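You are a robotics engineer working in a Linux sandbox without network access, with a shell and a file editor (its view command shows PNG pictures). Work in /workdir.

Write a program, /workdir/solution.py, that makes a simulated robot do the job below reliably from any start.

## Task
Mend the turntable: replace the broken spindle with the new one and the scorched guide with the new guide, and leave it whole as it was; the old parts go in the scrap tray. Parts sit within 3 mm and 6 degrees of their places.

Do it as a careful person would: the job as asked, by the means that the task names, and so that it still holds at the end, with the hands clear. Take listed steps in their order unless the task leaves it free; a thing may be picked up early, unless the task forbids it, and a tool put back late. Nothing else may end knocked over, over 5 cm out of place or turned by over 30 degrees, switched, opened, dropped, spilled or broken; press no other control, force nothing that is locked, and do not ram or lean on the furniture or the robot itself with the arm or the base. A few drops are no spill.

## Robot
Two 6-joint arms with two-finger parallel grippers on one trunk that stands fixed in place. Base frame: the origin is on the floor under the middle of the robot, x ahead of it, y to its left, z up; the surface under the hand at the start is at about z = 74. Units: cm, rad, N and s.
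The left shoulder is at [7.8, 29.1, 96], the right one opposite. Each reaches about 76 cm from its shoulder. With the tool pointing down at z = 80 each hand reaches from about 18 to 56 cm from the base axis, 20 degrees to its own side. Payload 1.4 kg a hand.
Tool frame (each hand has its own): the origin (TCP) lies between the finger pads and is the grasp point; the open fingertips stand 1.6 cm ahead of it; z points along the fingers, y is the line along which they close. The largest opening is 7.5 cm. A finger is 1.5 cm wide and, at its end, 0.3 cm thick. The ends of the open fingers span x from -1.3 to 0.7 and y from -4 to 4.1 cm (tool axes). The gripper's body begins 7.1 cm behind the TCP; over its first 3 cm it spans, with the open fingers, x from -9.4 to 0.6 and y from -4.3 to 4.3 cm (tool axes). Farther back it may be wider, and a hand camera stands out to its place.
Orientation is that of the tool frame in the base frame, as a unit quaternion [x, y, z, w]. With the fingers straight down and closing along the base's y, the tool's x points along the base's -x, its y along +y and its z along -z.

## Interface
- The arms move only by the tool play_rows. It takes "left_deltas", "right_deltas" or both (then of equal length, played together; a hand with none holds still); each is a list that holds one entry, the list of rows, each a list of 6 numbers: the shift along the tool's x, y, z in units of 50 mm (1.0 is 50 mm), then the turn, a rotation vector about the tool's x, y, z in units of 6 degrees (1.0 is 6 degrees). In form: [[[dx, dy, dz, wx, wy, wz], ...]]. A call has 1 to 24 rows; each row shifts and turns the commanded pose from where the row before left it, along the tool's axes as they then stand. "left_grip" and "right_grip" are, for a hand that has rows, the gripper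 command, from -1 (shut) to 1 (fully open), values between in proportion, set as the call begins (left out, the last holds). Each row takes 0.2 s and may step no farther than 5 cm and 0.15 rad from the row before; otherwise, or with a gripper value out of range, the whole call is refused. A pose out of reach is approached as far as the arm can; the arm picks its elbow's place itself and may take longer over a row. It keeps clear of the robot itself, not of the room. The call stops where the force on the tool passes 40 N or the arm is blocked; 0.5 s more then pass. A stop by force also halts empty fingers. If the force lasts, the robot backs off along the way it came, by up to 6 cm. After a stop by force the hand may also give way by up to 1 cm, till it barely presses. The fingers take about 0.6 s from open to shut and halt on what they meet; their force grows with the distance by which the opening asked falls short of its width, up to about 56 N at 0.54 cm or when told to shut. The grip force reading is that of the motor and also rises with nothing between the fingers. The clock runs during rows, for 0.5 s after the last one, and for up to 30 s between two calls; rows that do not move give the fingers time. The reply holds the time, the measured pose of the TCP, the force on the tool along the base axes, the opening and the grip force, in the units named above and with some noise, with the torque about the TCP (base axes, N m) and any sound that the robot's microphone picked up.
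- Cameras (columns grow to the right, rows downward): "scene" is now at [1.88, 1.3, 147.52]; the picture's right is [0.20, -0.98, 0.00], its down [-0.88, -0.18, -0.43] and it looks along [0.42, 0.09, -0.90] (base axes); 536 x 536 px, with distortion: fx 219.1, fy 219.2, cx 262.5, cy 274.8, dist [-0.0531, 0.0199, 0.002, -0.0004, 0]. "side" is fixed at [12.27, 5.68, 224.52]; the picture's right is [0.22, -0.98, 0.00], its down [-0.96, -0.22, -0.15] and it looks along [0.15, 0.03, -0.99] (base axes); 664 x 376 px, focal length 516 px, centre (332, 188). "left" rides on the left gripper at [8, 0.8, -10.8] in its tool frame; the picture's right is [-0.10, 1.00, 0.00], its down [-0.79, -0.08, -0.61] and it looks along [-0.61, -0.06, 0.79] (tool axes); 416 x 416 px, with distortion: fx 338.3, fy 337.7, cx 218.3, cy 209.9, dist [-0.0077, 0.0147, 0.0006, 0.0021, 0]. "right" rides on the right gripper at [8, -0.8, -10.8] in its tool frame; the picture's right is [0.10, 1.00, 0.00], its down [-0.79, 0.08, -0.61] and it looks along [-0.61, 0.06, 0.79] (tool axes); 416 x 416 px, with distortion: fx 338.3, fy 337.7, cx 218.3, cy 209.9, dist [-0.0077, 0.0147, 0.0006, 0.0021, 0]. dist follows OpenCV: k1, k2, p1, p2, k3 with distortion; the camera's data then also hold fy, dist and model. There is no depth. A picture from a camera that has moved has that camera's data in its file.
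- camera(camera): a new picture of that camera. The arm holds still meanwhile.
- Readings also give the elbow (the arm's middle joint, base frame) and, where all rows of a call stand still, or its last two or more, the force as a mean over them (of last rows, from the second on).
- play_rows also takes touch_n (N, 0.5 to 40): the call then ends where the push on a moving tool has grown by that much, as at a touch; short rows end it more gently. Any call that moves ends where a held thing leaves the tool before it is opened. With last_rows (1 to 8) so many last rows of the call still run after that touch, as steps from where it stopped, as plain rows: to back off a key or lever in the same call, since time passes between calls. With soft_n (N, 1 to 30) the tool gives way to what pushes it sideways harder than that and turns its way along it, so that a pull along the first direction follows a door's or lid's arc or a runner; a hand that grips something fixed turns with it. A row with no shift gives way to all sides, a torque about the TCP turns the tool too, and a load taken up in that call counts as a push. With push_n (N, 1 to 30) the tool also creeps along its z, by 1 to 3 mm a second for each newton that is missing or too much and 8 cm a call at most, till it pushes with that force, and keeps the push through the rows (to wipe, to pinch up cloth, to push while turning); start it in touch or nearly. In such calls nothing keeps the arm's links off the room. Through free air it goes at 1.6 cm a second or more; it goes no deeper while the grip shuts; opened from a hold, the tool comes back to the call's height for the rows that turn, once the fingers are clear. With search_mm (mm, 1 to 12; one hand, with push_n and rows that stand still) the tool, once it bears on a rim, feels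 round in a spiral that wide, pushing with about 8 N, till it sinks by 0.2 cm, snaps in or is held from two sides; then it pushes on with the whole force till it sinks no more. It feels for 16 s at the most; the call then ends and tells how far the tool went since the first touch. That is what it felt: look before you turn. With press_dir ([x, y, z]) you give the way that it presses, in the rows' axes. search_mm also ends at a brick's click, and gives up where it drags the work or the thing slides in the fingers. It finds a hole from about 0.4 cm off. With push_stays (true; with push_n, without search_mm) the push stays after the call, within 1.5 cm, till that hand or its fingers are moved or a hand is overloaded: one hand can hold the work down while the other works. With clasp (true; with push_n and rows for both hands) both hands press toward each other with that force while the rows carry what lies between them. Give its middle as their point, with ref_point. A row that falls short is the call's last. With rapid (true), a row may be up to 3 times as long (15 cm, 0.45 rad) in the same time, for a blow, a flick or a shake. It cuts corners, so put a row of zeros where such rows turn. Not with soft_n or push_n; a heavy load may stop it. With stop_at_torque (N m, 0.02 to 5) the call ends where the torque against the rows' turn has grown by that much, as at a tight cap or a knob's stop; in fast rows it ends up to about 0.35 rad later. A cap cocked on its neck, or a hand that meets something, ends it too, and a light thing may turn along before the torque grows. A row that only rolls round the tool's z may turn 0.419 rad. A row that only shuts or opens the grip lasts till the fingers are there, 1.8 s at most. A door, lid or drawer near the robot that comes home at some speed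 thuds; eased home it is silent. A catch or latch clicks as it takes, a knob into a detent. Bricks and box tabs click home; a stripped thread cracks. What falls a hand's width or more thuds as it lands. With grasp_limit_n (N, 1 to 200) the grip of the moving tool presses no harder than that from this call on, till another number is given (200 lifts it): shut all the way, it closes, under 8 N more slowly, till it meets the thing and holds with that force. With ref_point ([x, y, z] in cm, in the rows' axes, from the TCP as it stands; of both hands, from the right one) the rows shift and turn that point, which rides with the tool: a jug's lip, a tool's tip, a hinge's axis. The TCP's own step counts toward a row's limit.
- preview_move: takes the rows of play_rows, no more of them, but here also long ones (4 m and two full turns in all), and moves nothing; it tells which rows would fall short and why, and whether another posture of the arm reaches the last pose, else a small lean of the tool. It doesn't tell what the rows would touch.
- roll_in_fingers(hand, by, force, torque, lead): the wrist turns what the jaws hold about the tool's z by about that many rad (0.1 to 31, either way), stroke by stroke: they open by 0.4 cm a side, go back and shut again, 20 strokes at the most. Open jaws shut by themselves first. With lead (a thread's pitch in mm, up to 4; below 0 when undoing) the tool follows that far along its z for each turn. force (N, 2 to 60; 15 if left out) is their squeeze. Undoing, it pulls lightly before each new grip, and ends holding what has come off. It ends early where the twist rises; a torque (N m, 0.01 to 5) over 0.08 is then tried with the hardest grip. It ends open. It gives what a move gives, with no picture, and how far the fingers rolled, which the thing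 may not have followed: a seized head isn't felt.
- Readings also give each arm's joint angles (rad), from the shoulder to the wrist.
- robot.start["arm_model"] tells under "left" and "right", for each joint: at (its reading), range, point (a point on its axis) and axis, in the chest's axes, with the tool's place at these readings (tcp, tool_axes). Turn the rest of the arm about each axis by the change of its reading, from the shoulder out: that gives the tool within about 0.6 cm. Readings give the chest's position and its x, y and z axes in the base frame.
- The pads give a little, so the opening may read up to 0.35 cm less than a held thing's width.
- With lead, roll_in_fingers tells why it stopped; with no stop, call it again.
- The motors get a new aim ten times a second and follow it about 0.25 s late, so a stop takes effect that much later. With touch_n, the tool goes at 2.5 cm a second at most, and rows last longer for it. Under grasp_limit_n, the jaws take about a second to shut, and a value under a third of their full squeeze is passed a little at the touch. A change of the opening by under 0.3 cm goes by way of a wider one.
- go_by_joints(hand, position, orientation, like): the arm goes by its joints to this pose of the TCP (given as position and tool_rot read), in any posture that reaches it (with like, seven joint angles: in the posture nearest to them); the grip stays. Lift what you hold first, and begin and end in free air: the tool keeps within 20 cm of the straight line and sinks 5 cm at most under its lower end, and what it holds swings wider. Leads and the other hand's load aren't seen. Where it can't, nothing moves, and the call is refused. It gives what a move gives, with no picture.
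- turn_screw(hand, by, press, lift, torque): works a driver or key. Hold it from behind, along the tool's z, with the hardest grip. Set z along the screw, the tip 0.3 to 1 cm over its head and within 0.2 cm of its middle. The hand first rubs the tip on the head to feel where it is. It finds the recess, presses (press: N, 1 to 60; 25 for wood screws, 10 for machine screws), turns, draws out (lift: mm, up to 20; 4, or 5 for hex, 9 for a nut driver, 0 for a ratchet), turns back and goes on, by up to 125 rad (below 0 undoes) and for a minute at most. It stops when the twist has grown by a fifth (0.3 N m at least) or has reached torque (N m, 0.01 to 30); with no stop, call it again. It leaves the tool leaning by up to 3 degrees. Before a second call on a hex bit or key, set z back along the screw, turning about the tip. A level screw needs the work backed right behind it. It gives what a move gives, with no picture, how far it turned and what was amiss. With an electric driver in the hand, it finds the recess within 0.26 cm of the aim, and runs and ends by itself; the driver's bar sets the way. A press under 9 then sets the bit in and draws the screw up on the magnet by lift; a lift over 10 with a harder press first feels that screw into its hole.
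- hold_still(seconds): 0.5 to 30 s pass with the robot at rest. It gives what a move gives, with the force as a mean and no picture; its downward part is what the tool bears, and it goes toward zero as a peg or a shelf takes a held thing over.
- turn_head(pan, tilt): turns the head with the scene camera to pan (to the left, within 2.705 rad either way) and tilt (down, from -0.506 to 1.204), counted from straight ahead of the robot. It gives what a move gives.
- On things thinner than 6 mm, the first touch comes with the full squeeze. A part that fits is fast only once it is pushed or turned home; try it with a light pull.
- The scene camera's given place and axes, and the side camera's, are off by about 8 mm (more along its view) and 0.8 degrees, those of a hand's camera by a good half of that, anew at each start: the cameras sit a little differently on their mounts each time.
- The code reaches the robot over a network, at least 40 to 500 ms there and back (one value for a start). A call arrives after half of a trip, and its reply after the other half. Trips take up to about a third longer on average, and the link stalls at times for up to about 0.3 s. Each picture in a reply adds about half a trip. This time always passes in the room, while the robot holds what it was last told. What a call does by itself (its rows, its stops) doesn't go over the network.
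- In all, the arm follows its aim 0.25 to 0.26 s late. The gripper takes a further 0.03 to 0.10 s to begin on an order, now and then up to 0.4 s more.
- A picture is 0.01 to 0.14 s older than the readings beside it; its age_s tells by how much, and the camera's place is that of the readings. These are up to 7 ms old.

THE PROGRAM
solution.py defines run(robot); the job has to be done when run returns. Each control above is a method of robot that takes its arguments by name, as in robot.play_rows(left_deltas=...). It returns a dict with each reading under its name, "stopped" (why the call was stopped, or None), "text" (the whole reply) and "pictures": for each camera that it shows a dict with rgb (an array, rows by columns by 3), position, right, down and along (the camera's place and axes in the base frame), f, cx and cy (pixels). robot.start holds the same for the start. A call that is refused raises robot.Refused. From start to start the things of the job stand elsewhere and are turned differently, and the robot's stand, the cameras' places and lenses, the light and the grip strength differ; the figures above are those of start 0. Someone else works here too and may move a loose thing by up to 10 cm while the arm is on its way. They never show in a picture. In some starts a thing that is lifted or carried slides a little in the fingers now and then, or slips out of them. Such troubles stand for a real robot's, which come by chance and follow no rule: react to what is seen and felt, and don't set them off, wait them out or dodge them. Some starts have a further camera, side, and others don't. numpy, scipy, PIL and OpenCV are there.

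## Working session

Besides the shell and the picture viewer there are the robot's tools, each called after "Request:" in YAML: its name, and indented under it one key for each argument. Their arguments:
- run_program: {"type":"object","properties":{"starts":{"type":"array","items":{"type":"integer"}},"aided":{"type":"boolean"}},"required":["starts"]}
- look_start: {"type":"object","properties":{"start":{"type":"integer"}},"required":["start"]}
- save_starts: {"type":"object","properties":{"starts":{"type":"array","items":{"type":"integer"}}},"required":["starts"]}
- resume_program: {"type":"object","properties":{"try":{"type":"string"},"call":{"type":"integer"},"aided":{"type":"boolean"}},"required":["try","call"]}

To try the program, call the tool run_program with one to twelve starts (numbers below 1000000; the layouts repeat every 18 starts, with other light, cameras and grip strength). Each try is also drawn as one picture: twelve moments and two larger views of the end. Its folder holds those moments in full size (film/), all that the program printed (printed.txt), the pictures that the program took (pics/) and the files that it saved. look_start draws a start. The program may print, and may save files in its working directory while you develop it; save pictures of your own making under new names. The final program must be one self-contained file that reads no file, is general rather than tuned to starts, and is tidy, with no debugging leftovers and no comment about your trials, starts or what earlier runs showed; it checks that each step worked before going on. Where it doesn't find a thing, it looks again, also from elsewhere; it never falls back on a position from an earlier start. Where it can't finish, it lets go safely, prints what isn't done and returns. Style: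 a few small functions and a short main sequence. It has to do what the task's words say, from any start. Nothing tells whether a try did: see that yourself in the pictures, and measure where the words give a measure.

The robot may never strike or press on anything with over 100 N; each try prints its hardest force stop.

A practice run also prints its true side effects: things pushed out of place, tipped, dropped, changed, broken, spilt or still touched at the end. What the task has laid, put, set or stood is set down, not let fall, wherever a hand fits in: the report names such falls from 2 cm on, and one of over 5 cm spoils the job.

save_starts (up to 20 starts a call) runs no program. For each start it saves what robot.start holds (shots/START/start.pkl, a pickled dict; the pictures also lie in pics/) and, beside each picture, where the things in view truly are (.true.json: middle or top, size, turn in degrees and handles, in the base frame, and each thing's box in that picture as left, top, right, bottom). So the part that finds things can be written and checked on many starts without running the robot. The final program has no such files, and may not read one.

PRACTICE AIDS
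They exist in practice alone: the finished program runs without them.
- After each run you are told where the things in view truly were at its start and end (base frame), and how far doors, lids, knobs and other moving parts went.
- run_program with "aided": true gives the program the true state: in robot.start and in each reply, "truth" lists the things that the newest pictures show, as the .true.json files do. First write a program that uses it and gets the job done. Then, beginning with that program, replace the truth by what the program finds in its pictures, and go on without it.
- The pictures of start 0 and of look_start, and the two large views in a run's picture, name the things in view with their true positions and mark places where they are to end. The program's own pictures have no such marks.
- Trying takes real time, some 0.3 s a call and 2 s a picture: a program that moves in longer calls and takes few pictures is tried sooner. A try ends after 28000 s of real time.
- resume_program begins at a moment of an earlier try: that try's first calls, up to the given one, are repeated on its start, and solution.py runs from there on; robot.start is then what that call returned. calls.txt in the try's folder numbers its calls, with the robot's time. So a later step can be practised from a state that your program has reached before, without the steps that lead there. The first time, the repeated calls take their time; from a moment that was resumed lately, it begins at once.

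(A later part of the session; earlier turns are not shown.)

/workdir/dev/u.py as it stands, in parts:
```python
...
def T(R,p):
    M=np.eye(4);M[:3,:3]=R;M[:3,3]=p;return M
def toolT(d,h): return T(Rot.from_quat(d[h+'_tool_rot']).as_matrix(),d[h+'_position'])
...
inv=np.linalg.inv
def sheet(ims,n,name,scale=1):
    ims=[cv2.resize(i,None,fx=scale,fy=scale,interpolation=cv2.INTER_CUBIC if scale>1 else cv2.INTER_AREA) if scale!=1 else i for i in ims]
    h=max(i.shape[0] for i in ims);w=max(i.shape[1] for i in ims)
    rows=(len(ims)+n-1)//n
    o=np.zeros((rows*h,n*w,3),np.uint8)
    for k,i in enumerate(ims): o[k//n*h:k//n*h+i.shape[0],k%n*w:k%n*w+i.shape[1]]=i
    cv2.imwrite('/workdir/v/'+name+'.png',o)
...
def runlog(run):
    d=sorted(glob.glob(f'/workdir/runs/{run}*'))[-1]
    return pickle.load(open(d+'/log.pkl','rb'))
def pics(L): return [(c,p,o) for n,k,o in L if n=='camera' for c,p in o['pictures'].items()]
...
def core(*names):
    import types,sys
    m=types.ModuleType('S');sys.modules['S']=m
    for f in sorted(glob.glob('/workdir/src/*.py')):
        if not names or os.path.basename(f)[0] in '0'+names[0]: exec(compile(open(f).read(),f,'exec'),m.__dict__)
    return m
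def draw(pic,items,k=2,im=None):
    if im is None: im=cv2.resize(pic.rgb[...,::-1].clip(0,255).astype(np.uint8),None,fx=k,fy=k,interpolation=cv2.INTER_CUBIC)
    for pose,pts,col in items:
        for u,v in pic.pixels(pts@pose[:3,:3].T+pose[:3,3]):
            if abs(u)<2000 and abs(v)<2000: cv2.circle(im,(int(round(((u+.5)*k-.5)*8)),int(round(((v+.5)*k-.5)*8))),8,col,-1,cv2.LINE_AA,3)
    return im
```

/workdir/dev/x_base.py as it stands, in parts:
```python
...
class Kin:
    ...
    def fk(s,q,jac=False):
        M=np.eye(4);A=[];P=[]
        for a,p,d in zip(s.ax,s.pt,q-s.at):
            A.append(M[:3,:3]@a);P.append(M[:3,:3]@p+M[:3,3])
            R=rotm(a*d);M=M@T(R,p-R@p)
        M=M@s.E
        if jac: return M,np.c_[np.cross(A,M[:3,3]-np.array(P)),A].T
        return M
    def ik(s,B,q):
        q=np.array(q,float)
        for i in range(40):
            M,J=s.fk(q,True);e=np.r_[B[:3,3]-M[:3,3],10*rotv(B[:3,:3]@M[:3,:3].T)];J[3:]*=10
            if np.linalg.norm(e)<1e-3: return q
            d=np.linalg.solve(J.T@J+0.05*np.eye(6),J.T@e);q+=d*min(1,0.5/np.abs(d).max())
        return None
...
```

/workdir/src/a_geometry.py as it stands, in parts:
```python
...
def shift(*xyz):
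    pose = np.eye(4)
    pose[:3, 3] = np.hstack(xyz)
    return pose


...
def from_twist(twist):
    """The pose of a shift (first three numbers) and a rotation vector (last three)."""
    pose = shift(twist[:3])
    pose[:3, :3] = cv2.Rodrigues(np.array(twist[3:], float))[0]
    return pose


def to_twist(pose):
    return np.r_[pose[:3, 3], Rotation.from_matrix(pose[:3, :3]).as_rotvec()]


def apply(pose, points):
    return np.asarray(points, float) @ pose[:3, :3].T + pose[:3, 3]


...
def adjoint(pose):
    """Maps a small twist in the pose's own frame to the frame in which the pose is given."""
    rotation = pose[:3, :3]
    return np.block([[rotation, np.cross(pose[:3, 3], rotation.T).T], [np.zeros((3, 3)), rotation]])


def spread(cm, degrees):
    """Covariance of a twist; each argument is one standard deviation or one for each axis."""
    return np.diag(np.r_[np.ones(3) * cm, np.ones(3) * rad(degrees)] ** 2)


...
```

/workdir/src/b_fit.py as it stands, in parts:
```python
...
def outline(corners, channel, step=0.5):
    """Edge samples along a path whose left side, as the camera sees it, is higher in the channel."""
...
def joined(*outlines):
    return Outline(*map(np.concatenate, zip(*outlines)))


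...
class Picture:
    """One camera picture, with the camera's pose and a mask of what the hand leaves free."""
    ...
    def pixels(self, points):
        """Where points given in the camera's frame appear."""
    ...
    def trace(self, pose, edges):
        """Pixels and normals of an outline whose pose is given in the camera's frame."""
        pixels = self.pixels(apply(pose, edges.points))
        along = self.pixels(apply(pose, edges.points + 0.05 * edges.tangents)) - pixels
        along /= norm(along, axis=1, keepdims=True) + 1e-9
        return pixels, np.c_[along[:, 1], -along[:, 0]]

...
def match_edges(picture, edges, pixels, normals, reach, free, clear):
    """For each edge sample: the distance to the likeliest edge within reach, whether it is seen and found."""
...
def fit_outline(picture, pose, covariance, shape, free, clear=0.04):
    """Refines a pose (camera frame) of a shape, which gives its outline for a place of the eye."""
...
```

View /workdir/v/a.png

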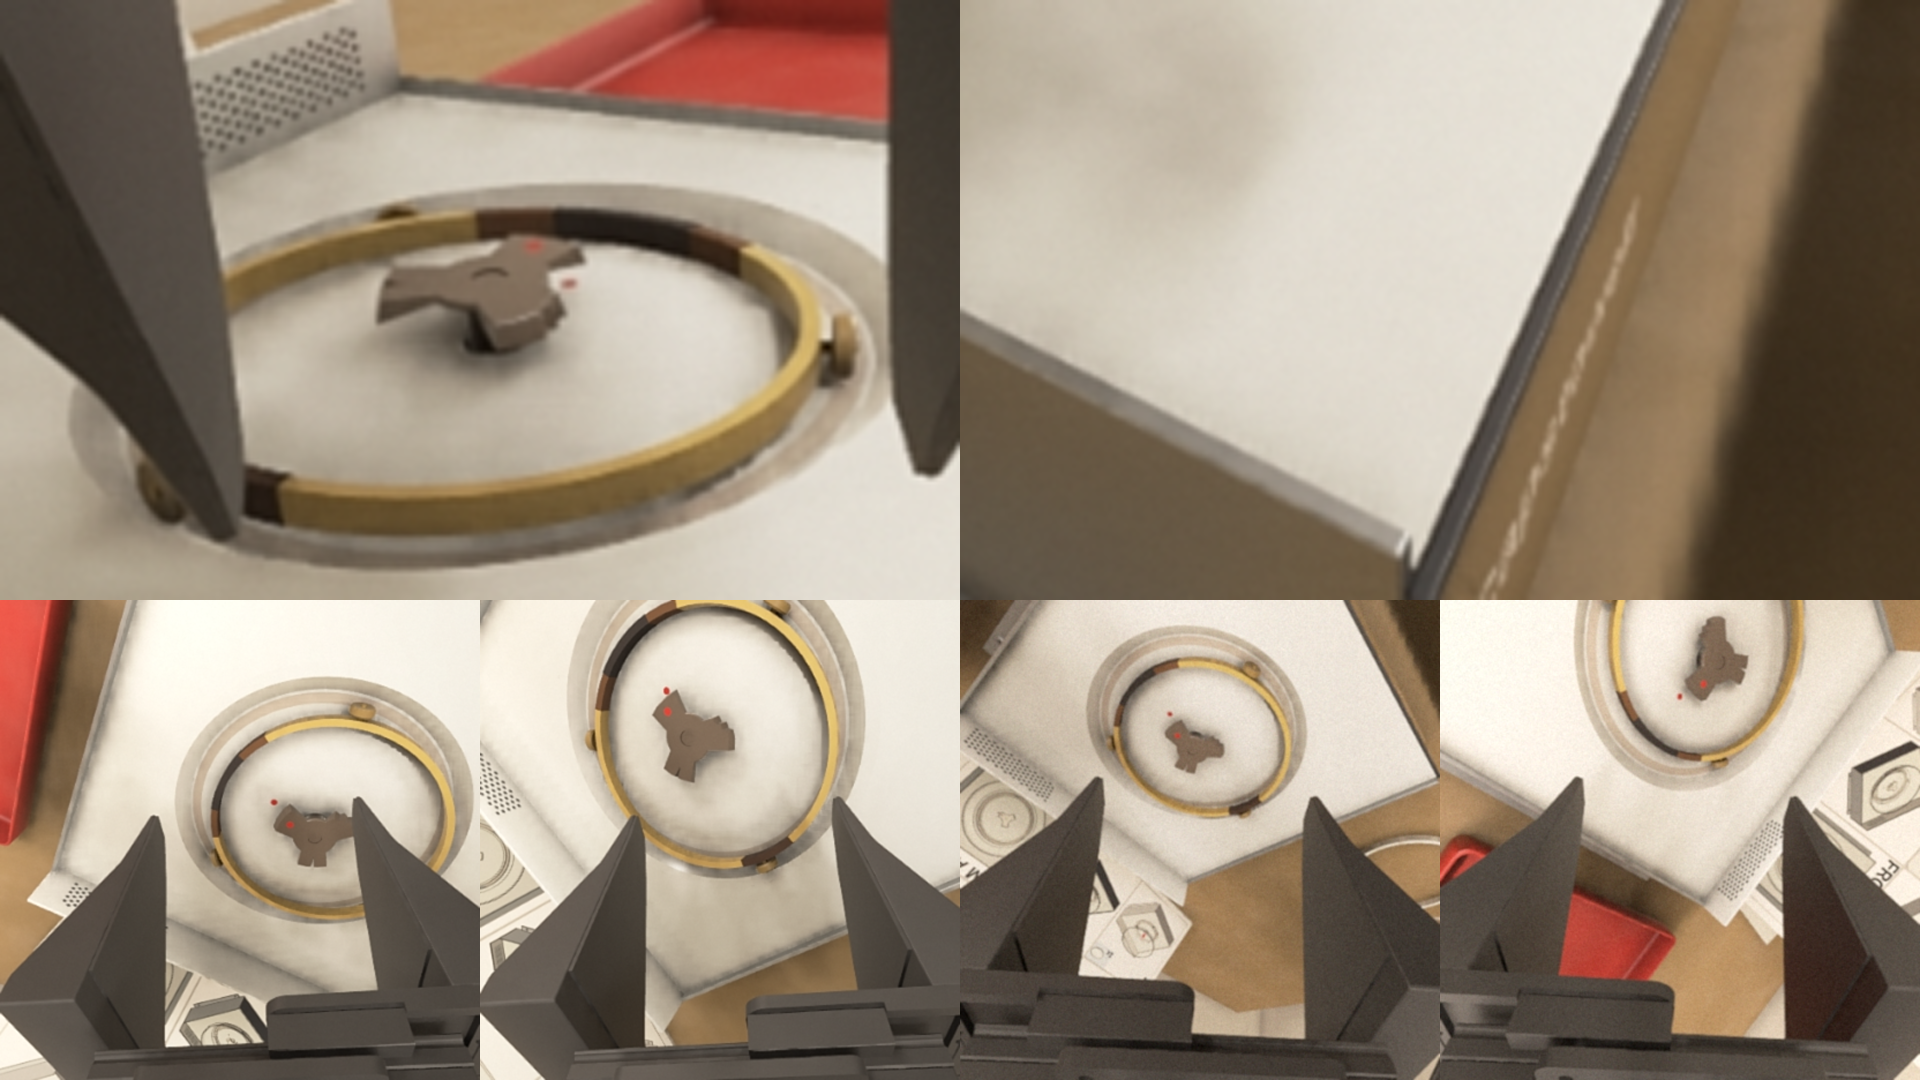

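```bash
cd /workdir; cat > src/c_shapes.py <<'EOF'
# ---------------------------------------------------------------- shapes

TABLE_Z = 74.0
FINGER_OUTLINE = np.array([[0.69, 2.16, -4.7], [0.69, 0.75, -1.32], [0.68, 0.27, 1.39], [0.66, 0.01, 1.38],
                           [-0.39, 0.0, 1.38], [-1.69, 0.01, 0.01], [-3.06, 0.1, -1.54]])
FINGER_HULLS = (np.r_[FINGER_OUTLINE[1:6], [[0.7, 0, -1.3]]],
                np.array([[0.7, 0.75, -1.3], [0.7, 0, -1.3], [-1.7, 0, 0], [0.7, 2.6, -5.6], [0.7, 2.6, -7.5],
                          [0.7, 0, -7.5], [-6, 0.1, -4.3], [-9, 0.3, -7.5]]))
PALM_HULL = np.array([[x, y, z] for x in (-9.4, 1.0) for y in (-9, 9) for z in (-6.3, -10)])


def finger_shape(opening):
    path = FINGER_OUTLINE + [0, opening / 2, 0]
    edges = joined(outline(path[::-1], BRIGHT, 0.12), outline(path * [1, -1, 1], BRIGHT, 0.12))
    return lambda eye: edges


def blank(mask, picture, points, margin=3):
    """Clears the part of the mask that the hull of the points (camera frame) covers."""
    hull = cv2.convexHull(np.round(picture.pixels(points)).astype(np.int32))
    cv2.fillConvexPoly(mask, hull, 0)
    cv2.polylines(mask, [hull], True, 0, 2 * margin + 1)


def blank_hand(mask, picture, tool, opening, margin=3):
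    blank(mask, picture, apply(tool, PALM_HULL), margin)
    for hull in FINGER_HULLS:
        for side in (1, -1):
            blank(mask, picture, apply(tool, (hull + [0, opening / 2, 0]) * [1, side, 1]), margin)

EOF
cd dev; cat > ba1.py <<'EOF'
from u import *
import sys
S=core('abc')
from x_base import Kin
def mountfit(ps,M0):
    A=S.adjoint(M0);xs=[]
    for p in ps:
        f=S.fit_outline(p,inv(M0),A@S.spread([.28,.28,.55],.45)@A.T,S.finger_shape(7.49),p.free);xs.append(S.to_twist(inv(M0)@inv(f.pose)))
    return M0@S.from_twist(np.median(xs,0)),np.std(xs,0)
names='xf ys zt lip rt dy dz tx ty bx by'.split()
G=np.array([14.5,14.75,79.1,.4,9.6,2.95,79.1,11.5,12.5,11.5,12.5])
def shape(G,eye,naked):
    xf,ys,zt,lip,rt,dy,dz,tx,ty,bx,by=G;zt-=79;dz-=79
    def line(a,b,ch,n): 
        a,b=np.array(a),np.array(b);return S.Outline(a+(b-a)*((np.arange(n)+.5)/n)[:,None],np.tile((b-a)/np.linalg.norm(b-a),(n,1)),np.full(n,ch))
    E=[line([-xf,ys,zt],[-xf,-ys,zt],S.PALE,50)]
    for s in (1,-1):
        z=zt+lip*(eye[1]*s>14.75);E.append(line([14*s,ys*s,z],[-14*s,ys*s,z],S.PALE,50))
    def circ(c,r,n,ch,sg):
        a=np.arange(n)*2*np.pi/n;return S.Outline(np.c_[r*np.cos(a),r*np.sin(a),0*a]+c,sg*np.c_[-np.sin(a),np.cos(a),0*a],np.full(n,ch))
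    E+=[circ([0,0,zt],rt,120 if naked else 30,S.PALE,-1),circ([0,-dy,dz],.2,12,S.RED,1)]
    c=np.array([6.5,-32,0])
    for s in (1,-1):
        out=(eye[0]-c[0])*s>11.5;x,z=(bx,-5) if out else (tx,-2)
        if not out: E.append(line(c+[x*s,-11*s,z],c+[x*s,11*s,z],S.RED,30))
        out=(eye[1]-c[1])*s>12.5;y,z=(by,-5) if out else (ty,-2)
        if not out: E.append(line(c+[10*s,y*s,z],c+[-10*s,y*s,z],S.RED,30))
    return S.joined(*E)
if __name__=='__main__':
  D=[]
  for run,c in [('011',(38,8)),('012_start3',(43,3)),('012_start8',(38,-7)),('012_start5',(33,-2)),('012_start14',(43,3))]:
    L=runlog(run);B=S.shift(c,79)
    for h in ['left','right']:
        P=[(S.Picture(p),o['state']) for c_,p,o in pics(L) if c_==h]
        M0=np.mean([inv(toolT(o,h))@p.pose for p,o in P],0);M0[:3,:3]=Rot.from_matrix(M0[:3,:3]).as_matrix()
        M,sd=mountfit([p for p,o in P[:10]],M0);K=Kin(L[0][2],h)
        off=np.zeros(6);R=[]
        for rnd in range(2):
          H=np.eye(6)/.04**2;b=np.zeros(6);R=[]
          for p,o in P:
            S.blank_hand(p.free,p,inv(M),7.49)
            q=np.array(o[h+'_joint angles'])[K.u];F,J=K.fk(q+off,True)
            A=-S.adjoint(S.shift(F[:3,3]-B[:3,3]))@J
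            cov=A@A.T*(.04 if rnd==0 else .02)**2+S.spread(.3,.5);P0=inv(F@M)@B
            f=S.fit_outline(p,P0,cov,lambda e:shape(G,e,run=='011'),p.free)
            if f.share>.55:
                W=inv(f.covariance+S.spread(.3,.7));H+=A.T@W@A;b+=A.T@W@(S.to_twist(inv(P0)@f.pose)+A@off)
            R.append(dict(run=run,h=h,p=p,q=q,qc=K.ik(o['cmd'],q),B=B,M=M,M0=M0,pose=f.pose,share=f.share,o=o))
          off=np.linalg.solve(H,b)
        print(run,h,'mount sd',sd*[1,1,1,57,57,57],'off',np.degrees(off).round(1),'share',np.percentile([r['share'] for r in R],[0,20,50,100]).round(2))
        D+=R
  for r in D:
    p=r.pop('p');eye=inv(r['pose'])[:3,3];E=shape(G,eye,r['run']=='011');px,n=p.trace(r['pose'],E)
    d,seen,found=S.match_edges(p,E,px,n,3,p.free,.04);r.update(eye=eye,px=px+d[:,None]*n,n=n,found=found,im=draw(p,[(r['pose'],E.points[seen],(0,255,0))],1.2))
  o=np.argsort([r['share'] for r in D]);sheet([D[i]['im'] for i in list(o[[0,3,8,20,60,120,200,300]])],4,'a')
  for r in D: r.pop('im')
  pickle.dump(D,open('ba1.pkl','wb'))
EOF
time python3 ba1.py
```

```text
011 left mount sd [0.01 0.01 0.   0.05 0.03 0.02] off [ 0.3 -2.2  1.7 -1.8 -1.3 -3.2] share [0.6  0.76 0.85 0.95]
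011 right mount sd [0.01 0.01 0.01 0.03 0.05 0.01] off [-0.  -1.7  1.9 -0.6  0.9  2.9] share [0.61 0.67 0.73 0.87]
012_start3 left mount sd [0.01 0.01 0.   0.04 0.02 0.03] off [-1.   0.1  1.4 -0.6 -1.  -2.1] share [0.57 0.69 0.73 0.85]
012_start3 right mount sd [0.01 0.   0.01 0.02 0.03 0.02] off [-1.2  1.2 -0.1  1.1 -0.8 -1.8] share [0.62 0.68 0.73 0.91]
012_start8 left mount sd [0.01 0.01 0.01 0.04 0.04 0.02] off [-0.4 -0.7  2.  -1.4  0.   1. ] share [0.63 0.69 0.74 0.84]
012_start8 right mount sd [0.   0.   0.   0.02 0.02 0.01] off [-0.6  1.4  0.3  0.1  0.8 -2.1] share [0.58 0.68 0.74 0.9 ]
012_start5 left mount sd [0.01 0.01 0.01 0.05 0.03 0.02] off [-1.3 -0.   2.2 -0.2 -0.9 -1.8] share [0.58 0.74 0.79 0.96]
012_start5 right mount sd [0.01 0.01 0.   0.03 0.03 0.02] off [ 0.2  0.1  0.7 -1.   0.4 -3.7] share [0.47 0.68 0.75 0.99]
012_start14 left mount sd [0.01 0.01 0.01 0.02 0.03 0.02] off [ 0.7 -1.6  2.4 -3.2  2.  -0. ] share [0.61 0.7  0.75 0.99]
012_start14 right mount sd [0.01 0.01 0.   0.04 0.06 0.02] off [-1.4 -0.2  1.1  0.4 -1.   3.9] share [0.59 0.66 0.72 0.83]
real	0m36.497s
user	0m32.499s
sys	0m5.093s
```

View /workdir/v/a.png

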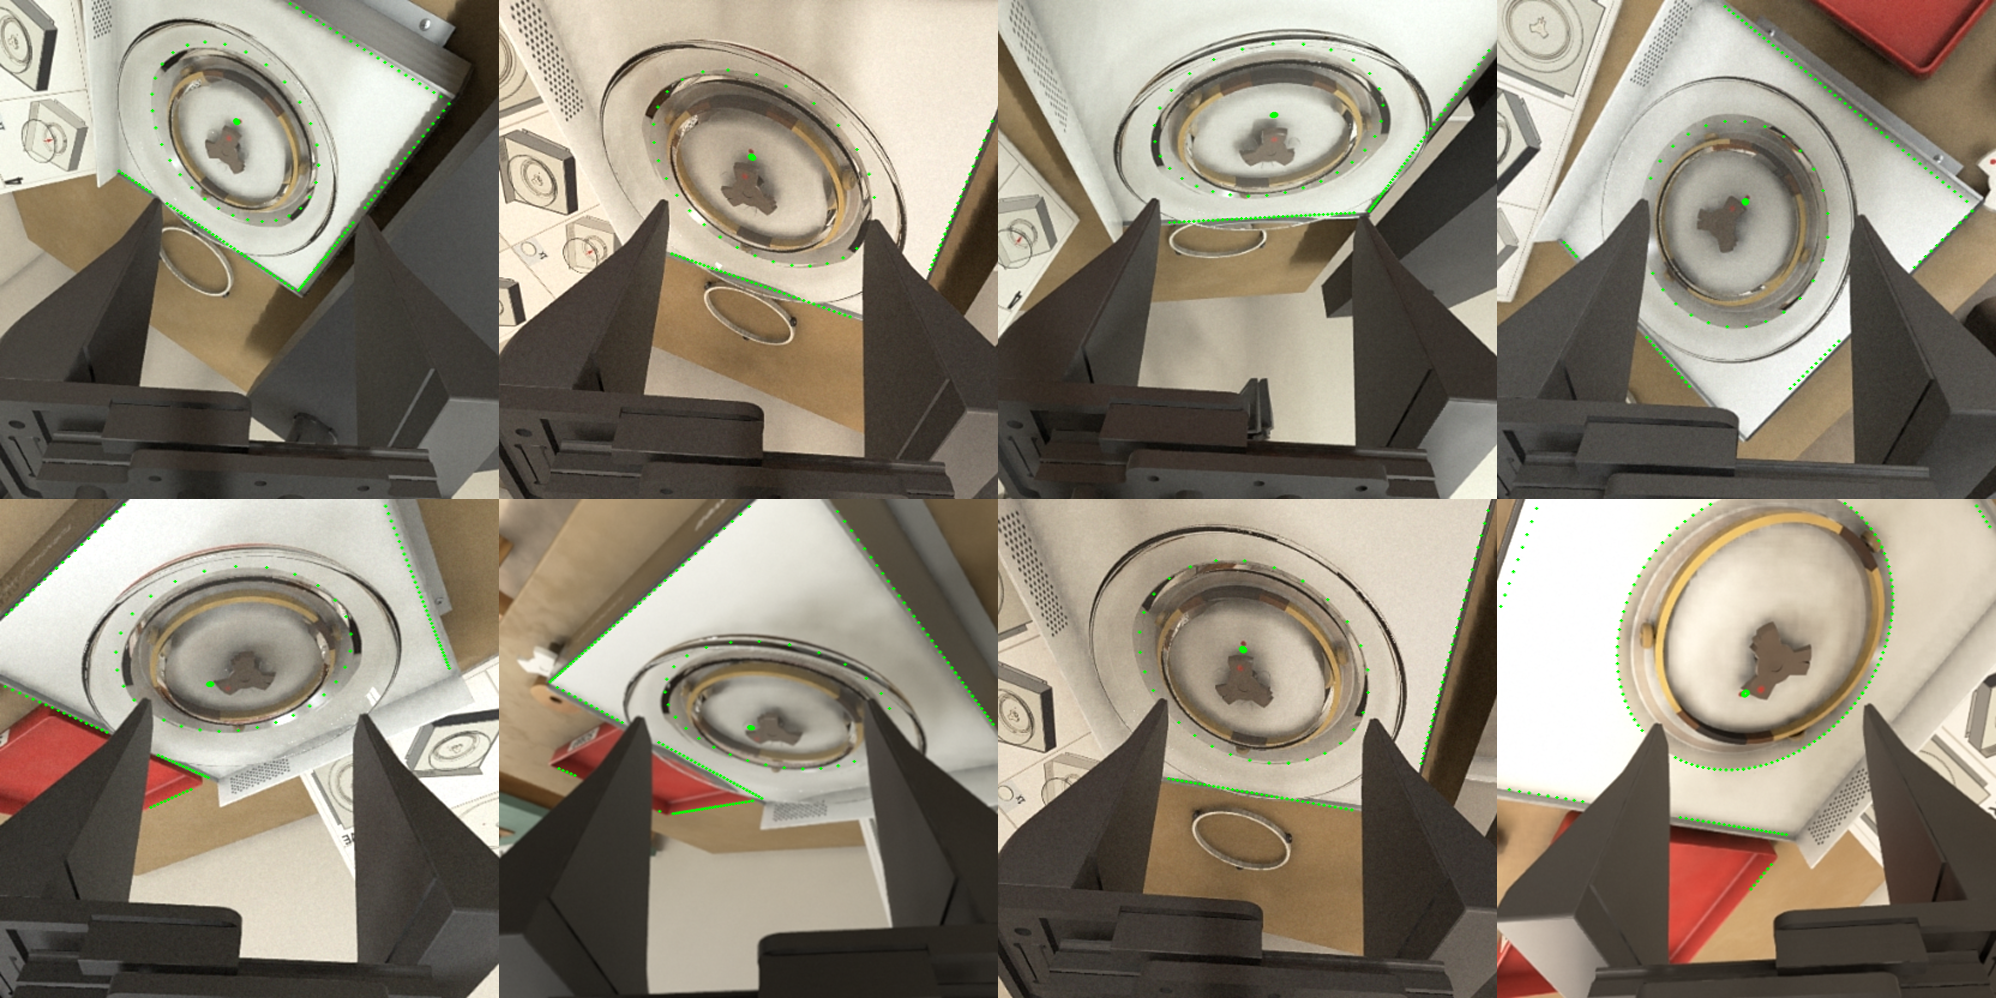

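```bash
cd /workdir; ls -la . src dev; wc -l src/* dev/*.py; ls runs 2>/dev/null | head -50
```

```text
.:
total 44
drwxr-xr-x  9 agent agent 4096 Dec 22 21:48 .
drwxr-xr-x 22 root  root  4096 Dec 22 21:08 ..
drwxr-xr-x  2 agent agent 4096 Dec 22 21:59 dev
drwxr-xr-x  2 agent agent 4096 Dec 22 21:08 pics
drwxr-xr-x 17 agent agent 4096 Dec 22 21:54 runs
drwxr-xr-x 34 agent agent 4096 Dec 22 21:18 shots
-rw-r--r--  1 agent agent 5270 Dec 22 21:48 solution.py
drwxr-xr-x  2 agent agent 4096 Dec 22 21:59 src
drwxr-xr-x  3 agent agent 4096 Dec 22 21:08 start0
drwxr-xr-x  2 agent agent 4096 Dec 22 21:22 v

dev:
total 4272
drwxr-xr-x 2 agent agent    4096 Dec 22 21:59 .
drwxr-xr-x 9 agent agent    4096 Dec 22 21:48 ..
-rw-r--r-- 1 agent agent    1683 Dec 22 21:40 aik.py
-rw-r--r-- 1 agent agent    1232 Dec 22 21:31 an1.py
-rw-r--r-- 1 agent agent    2187 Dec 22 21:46 an2.py
-rw-r--r-- 1 agent agent    1492 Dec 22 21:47 an3.py
-rw-r--r-- 1 agent agent 4309422 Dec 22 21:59 ba1.pkl
-rw-r--r-- 1 agent agent    3275 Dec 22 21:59 ba1.py
-rw-r--r-- 1 agent agent    3254 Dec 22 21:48 fing.py
-rw-r--r-- 1 agent agent    1335 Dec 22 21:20 kin.py
-rw-r--r-- 1 agent agent    2776 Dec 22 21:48 u.py
-rw-r--r-- 1 agent agent    1420 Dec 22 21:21 x1.py
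-rw-r--r-- 1 agent agent    1548 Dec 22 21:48 x2.py
-rw-r--r-- 1 agent agent     658 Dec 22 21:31 x3.py
-rw-r--r-- 1 agent agent    1054 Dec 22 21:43 x4.py
-rw-r--r-- 1 agent agent    3722 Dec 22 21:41 x_base.py

src:
total 28
drwxr-xr-x 2 agent agent 4096 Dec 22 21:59 .
drwxr-xr-x 9 agent agent 4096 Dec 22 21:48 ..
-rw-r--r-- 1 agent agent  112 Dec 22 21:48 0_head.py
-rw-r--r-- 1 agent agent 1957 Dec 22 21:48 a_geometry.py
-rw-r--r-- 1 agent agent 7554 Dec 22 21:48 b_fit.py
-rw-r--r-- 1 agent agent 1415 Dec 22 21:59 c_shapes.py
    6 src/0_head.py
   73 src/a_geometry.py
  145 src/b_fit.py
   30 src/c_shapes.py
   33 dev/aik.py
   26 dev/an1.py
   42 dev/an2.py
   26 dev/an3.py
   57 dev/ba1.py
   57 dev/fing.py
   30 dev/kin.py
   53 dev/u.py
   30 dev/x1.py
   27 dev/x2.py
   14 dev/x3.py
   21 dev/x4.py
   76 dev/x_base.py
  746 total
002_start10
004_start0
005_start3
005_start6
005_start8
006_start18
007_start18
008_start18
009_start18
010_start18
011_start18
012_start14
012_start3
012_start5
012_start8
```

```bash
cd /workdir; cat src/*.py
```

```text
from collections import namedtuple

import cv2
import numpy as np
from scipy.spatial.transform import Rotation

# ---------------------------------------------------------------- poses (cm, rad)

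UP = np.array([0.0, 0.0, 1.0])
FINGERS_DOWN = np.diag([-1.0, 1.0, -1.0, 1.0])
inv = np.linalg.inv
norm = np.linalg.norm
rad = np.radians


def shift(*xyz):
    pose = np.eye(4)
    pose[:3, 3] = np.hstack(xyz)
    return pose


def turn(axis, angle):
    return from_twist(np.r_[0, 0, 0, np.eye(3)["xyz".index(axis)] * angle])


def from_twist(twist):
    """The pose of a shift (first three numbers) and a rotation vector (last three)."""
    pose = shift(twist[:3])
    pose[:3, :3] = cv2.Rodrigues(np.array(twist[3:], float))[0]
    return pose


def to_twist(pose):
    return np.r_[pose[:3, 3], Rotation.from_matrix(pose[:3, :3]).as_rotvec()]


def apply(pose, points):
    return np.asarray(points, float) @ pose[:3, :3].T + pose[:3, 3]


def between(start, end, share):
    return start @ from_twist(to_twist(inv(start) @ end) * share)


def adjoint(pose):
    """Maps a small twist in the pose's own frame to the frame in which the pose is given."""
    rotation = pose[:3, :3]
    return np.block([[rotation, np.cross(pose[:3, 3], rotation.T).T], [np.zeros((3, 3)), rotation]])


def spread(cm, degrees):
    """Covariance of a twist; each argument is one standard deviation or one for each axis."""
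    return np.diag(np.r_[np.ones(3) * cm, np.ones(3) * rad(degrees)] ** 2)


def wrap(angle, period=2 * np.pi):
    return (angle + period / 2) % period - period / 2


def heading(vector):
    return np.arctan2(vector[1], vector[0])


def tilt(pose):
    return np.arccos(np.clip(pose[2, 2], -1, 1))


def yaw(pose):
    return np.arctan2(pose[1, 0] - pose[0, 1], pose[0, 0] + pose[1, 1])


def levelled(pose):
    return shift(pose[:3, 3]) @ turn("z", yaw(pose))


def circle(radius, z, count=72, start=0.0, end=2 * np.pi):
    angles = np.linspace(start, end, count + 1)
    return np.c_[radius * np.cos(angles), radius * np.sin(angles), np.full(count + 1, z)]

# ---------------------------------------------------------------- pictures and outline fitting

BRIGHT, PALE, RED, YELLOW, RIDGE = range(5)
Outline = namedtuple("Outline", "points tangents channels")
Fit = namedtuple("Fit", "pose covariance information share count")


def outline(corners, channel, step=0.5):
    """Edge samples along a path whose left side, as the camera sees it, is higher in the channel."""
    points, tangents = [], []
    for a, b in zip(np.array(corners[:-1], float), np.array(corners[1:], float)):
        count = max(1, round(norm(b - a) / step))
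        points += [a + (b - a) * (i + 0.5) / count for i in range(count)]
        tangents += [(b - a) / norm(b - a)] * count
    return Outline(np.array(points), np.array(tangents), np.full(len(points), channel))


def joined(*outlines):
    return Outline(*map(np.concatenate, zip(*outlines)))


def only(edges, keep):
    return Outline(*(field[keep] for field in edges))


def sample(image, pixels):
    pixels = np.asarray(pixels, np.float32)
    return cv2.remap(image, pixels, None, cv2.INTER_LINEAR, borderMode=cv2.BORDER_REPLICATE)


class Picture:
    """One camera picture, with the camera's pose and a mask of what the hand leaves free."""

    def __init__(self, shot):
        self.rgb = np.asarray(shot["rgb"], np.float32)
        self.focal = np.array([shot["f"], shot.get("fy", shot["f"])])
        self.centre = np.array([shot["cx"], shot["cy"]])
        self.distortion = np.array(shot.get("dist", np.zeros(5)), float)
        self.pose = shift(shot["position"])
        self.pose[:3, :3] = Rotation.from_matrix(np.c_[shot["right"], shot["down"], shot["along"]]).as_matrix()
        self.covariance = spread(0.8, 0.8)
        self.free = np.zeros(self.rgb.shape[:2], np.float32)
        self.free[3:-3, 3:-3] = 1
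        red, green, blue = np.log(cv2.GaussianBlur(self.rgb, (0, 0), 0.7) + 12).transpose(2, 0, 1)
        grey = cv2.GaussianBlur(self.rgb.mean(2), (0, 0), 0.7) / 128
        self.channels = {BRIGHT: grey, PALE: (np.exp(blue) - 12) / 128, RED: red - green, YELLOW: red - blue}

    def pixels(self, points):
        """Where points given in the camera's frame appear."""
        depth = np.maximum(points[..., 2], 0.5)
        x, y = np.clip(points[..., 0] / depth, -3, 3), np.clip(points[..., 1] / depth, -3, 3)
        k1, k2, p1, p2, k3 = self.distortion
        r2 = x * x + y * y
        gain = 1 + r2 * (k1 + r2 * (k2 + r2 * k3))
        u = x * gain + 2 * p1 * x * y + p2 * (r2 + 2 * x * x)
        v = y * gain + 2 * p2 * x * y + p1 * (r2 + 2 * y * y)
        return np.stack([u, v], -1) * self.focal + self.centre

    def trace(self, pose, edges):
        """Pixels and normals of an outline whose pose is given in the camera's frame."""
        pixels = self.pixels(apply(pose, edges.points))
        along = self.pixels(apply(pose, edges.points + 0.05 * edges.tangents)) - pixels
        along /= norm(along, axis=1, keepdims=True) + 1e-9
        return pixels, np.c_[along[:, 1], -along[:, 0]]

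    def motion(self, pose, edges, basis):
        """Pixel motion of each edge sample for each twist of the basis."""
        pixels = self.pixels(apply(pose, edges.points))
        moved = [self.pixels(apply(pose @ from_twist(1e-3 * twist), edges.points)) for twist in basis.T]
        return (np.stack(moved, -1) - pixels[..., None]) / 1e-3

    def contrast(self, edges, pixels, normals, width):
        """Rise across the edges; pixels holds one row of places for each edge sample."""
        rise = np.zeros(pixels.shape[:2], np.float32)
        for channel in np.unique(edges.channels):
            rows = edges.channels == channel
            image, step = self.channels[channel], width * normals[rows, None]
            rise[rows] = sample(image, pixels[rows] + step) - sample(image, pixels[rows] - step)
        return rise


def search_outline(picture, pose, basis, edges, free, clear):
    """Coarse search: draws twists from the prior and keeps narrowing them to those that match best."""
    pixels, normals = picture.trace(pose, edges)
    keep = np.flatnonzero((np.abs(pixels - picture.centre) < 1.25 * picture.centre).all(1))
    if len(keep) < 8:
        return np.zeros(6)
    keep = keep[::1 + len(keep) // 160]
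    edges, pixels, normals = only(edges, keep), pixels[keep], normals[keep]
    motion = picture.motion(pose, edges, basis)
    sizes, ways = np.linalg.eigh(np.einsum("nik,nil->kl", motion, motion) / len(keep))
    sizes = np.sqrt(np.maximum(sizes, 1e-9))
    random = np.random.default_rng(0)
    tries = random.normal(size=(1500, 6)) * 1.2
    for width in np.geomspace(np.clip(sizes.max() / 3, 2, 9), 1.5, 5):
        places = pixels[:, None] + (motion @ tries.T).transpose(0, 2, 1)
        match = np.tanh(picture.contrast(edges, places, normals, width) / (3 * clear))
        seen = sample(free, places)
        score = (match * seen + 0.35 * (1 - seen)).mean(0) - 0.002 * (tries ** 2).sum(1)
        best = tries[np.argsort(-score)[:30]]
        jitter = random.normal(size=(900, 6)) * np.minimum(0.5, 0.6 * width / sizes) @ ways.T
        tries = np.r_[best, np.repeat(best, 30, 0) + jitter]
    return best[0]


def match_edges(picture, edges, pixels, normals, reach, free, clear):
    """For each edge sample: the distance to the likeliest edge within reach, whether it is seen and found."""
    offsets = np.arange(-reach, reach + 0.1, 0.5)
    places = pixels[:, None] + offsets[:, None] * normals[:, None]
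    along = np.c_[-normals[:, 1], normals[:, 0]][:, None]
    rise = np.mean([picture.contrast(edges, places + k * along, normals, 1.0) for k in (-1.5, 0, 1.5)], 0)
    before, here, after = rise[:, :-2], rise[:, 1:-1], rise[:, 2:]
    peaks = (here > before) & (here >= after) & (here > clear) & (sample(free, places)[:, 1:-1] > 0.5)
    score = peaks * np.sqrt(np.abs(here)) * np.exp(-(offsets[1:-1] / reach) ** 2)
    best = np.arange(len(pixels)), score.argmax(1)
    bend = np.minimum(before[best] - 2 * here[best] + after[best], -1e-9)
    distance = offsets[1:-1][best[1]] + np.clip(0.25 * (before[best] - after[best]) / bend, -0.5, 0.5)
    seen = sample(free, pixels[None])[0] > 0.5
    return distance, seen, seen & peaks[best]


def fit_outline(picture, pose, covariance, shape, free, clear=0.04):
    """Refines a pose (camera frame) of a shape, which gives its outline for a place of the eye."""
    values, vectors = np.linalg.eigh(covariance)
    basis = vectors * np.sqrt(np.maximum(values, 1e-12))
    state = search_outline(picture, pose, basis, shape(inv(pose)[:3, 3]), free, clear)
    for reach in (6, 4, 3, 2.5, 2, 2):
        now = pose @ from_twist(basis @ state)
        edges = shape(inv(now)[:3, 3])
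        pixels, normals = picture.trace(now, edges)
        distance, seen, found = match_edges(picture, edges, pixels, normals, reach, free, clear)
        slopes = np.einsum("ni,nik->nk", normals, picture.motion(now, edges, basis))
        step = np.zeros(6)
        for _ in range(4):
            weights = found / (1 + ((distance - slopes @ step) / (0.35 * reach)) ** 2) / EDGE_NOISE ** 2
            information = (slopes.T * weights) @ slopes
            step = np.linalg.solve(information + np.eye(6), (slopes.T * weights) @ distance - state)
        state = state + step
    good = found & (np.abs(distance - slopes @ step) < 1.2)
    return Fit(pose @ from_twist(basis @ state), basis @ inv(information + np.eye(6)) @ basis.T,
               inv(basis).T @ information @ inv(basis), good.sum() / max(seen.sum(), 1), int(good.sum()))


EDGE_NOISE = 1.5

# ---------------------------------------------------------------- shapes

TABLE_Z = 74.0
FINGER_OUTLINE = np.array([[0.69, 2.16, -4.7], [0.69, 0.75, -1.32], [0.68, 0.27, 1.39], [0.66, 0.01, 1.38],
                           [-0.39, 0.0, 1.38], [-1.69, 0.01, 0.01], [-3.06, 0.1, -1.54]])
FINGER_HULLS = (np.r_[FINGER_OUTLINE[1:6], [[0.7, 0, -1.3]]],
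                np.array([[0.7, 0.75, -1.3], [0.7, 0, -1.3], [-1.7, 0, 0], [0.7, 2.6, -5.6], [0.7, 2.6, -7.5],
                          [0.7, 0, -7.5], [-6, 0.1, -4.3], [-9, 0.3, -7.5]]))
PALM_HULL = np.array([[x, y, z] for x in (-9.4, 1.0) for y in (-9, 9) for z in (-6.3, -10)])


def finger_shape(opening):
    path = FINGER_OUTLINE + [0, opening / 2, 0]
    edges = joined(outline(path[::-1], BRIGHT, 0.12), outline(path * [1, -1, 1], BRIGHT, 0.12))
    return lambda eye: edges


def blank(mask, picture, points, margin=3):
    """Clears the part of the mask that the hull of the points (camera frame) covers."""
    hull = cv2.convexHull(np.round(picture.pixels(points)).astype(np.int32))
    cv2.fillConvexPoly(mask, hull, 0)
    cv2.polylines(mask, [hull], True, 0, 2 * margin + 1)


def blank_hand(mask, picture, tool, opening, margin=3):
    blank(mask, picture, apply(tool, PALM_HULL), margin)
    for hull in FINGER_HULLS:
        for side in (1, -1):
            blank(mask, picture, apply(tool, (hull + [0, opening / 2, 0]) * [1, side, 1]), margin)
```

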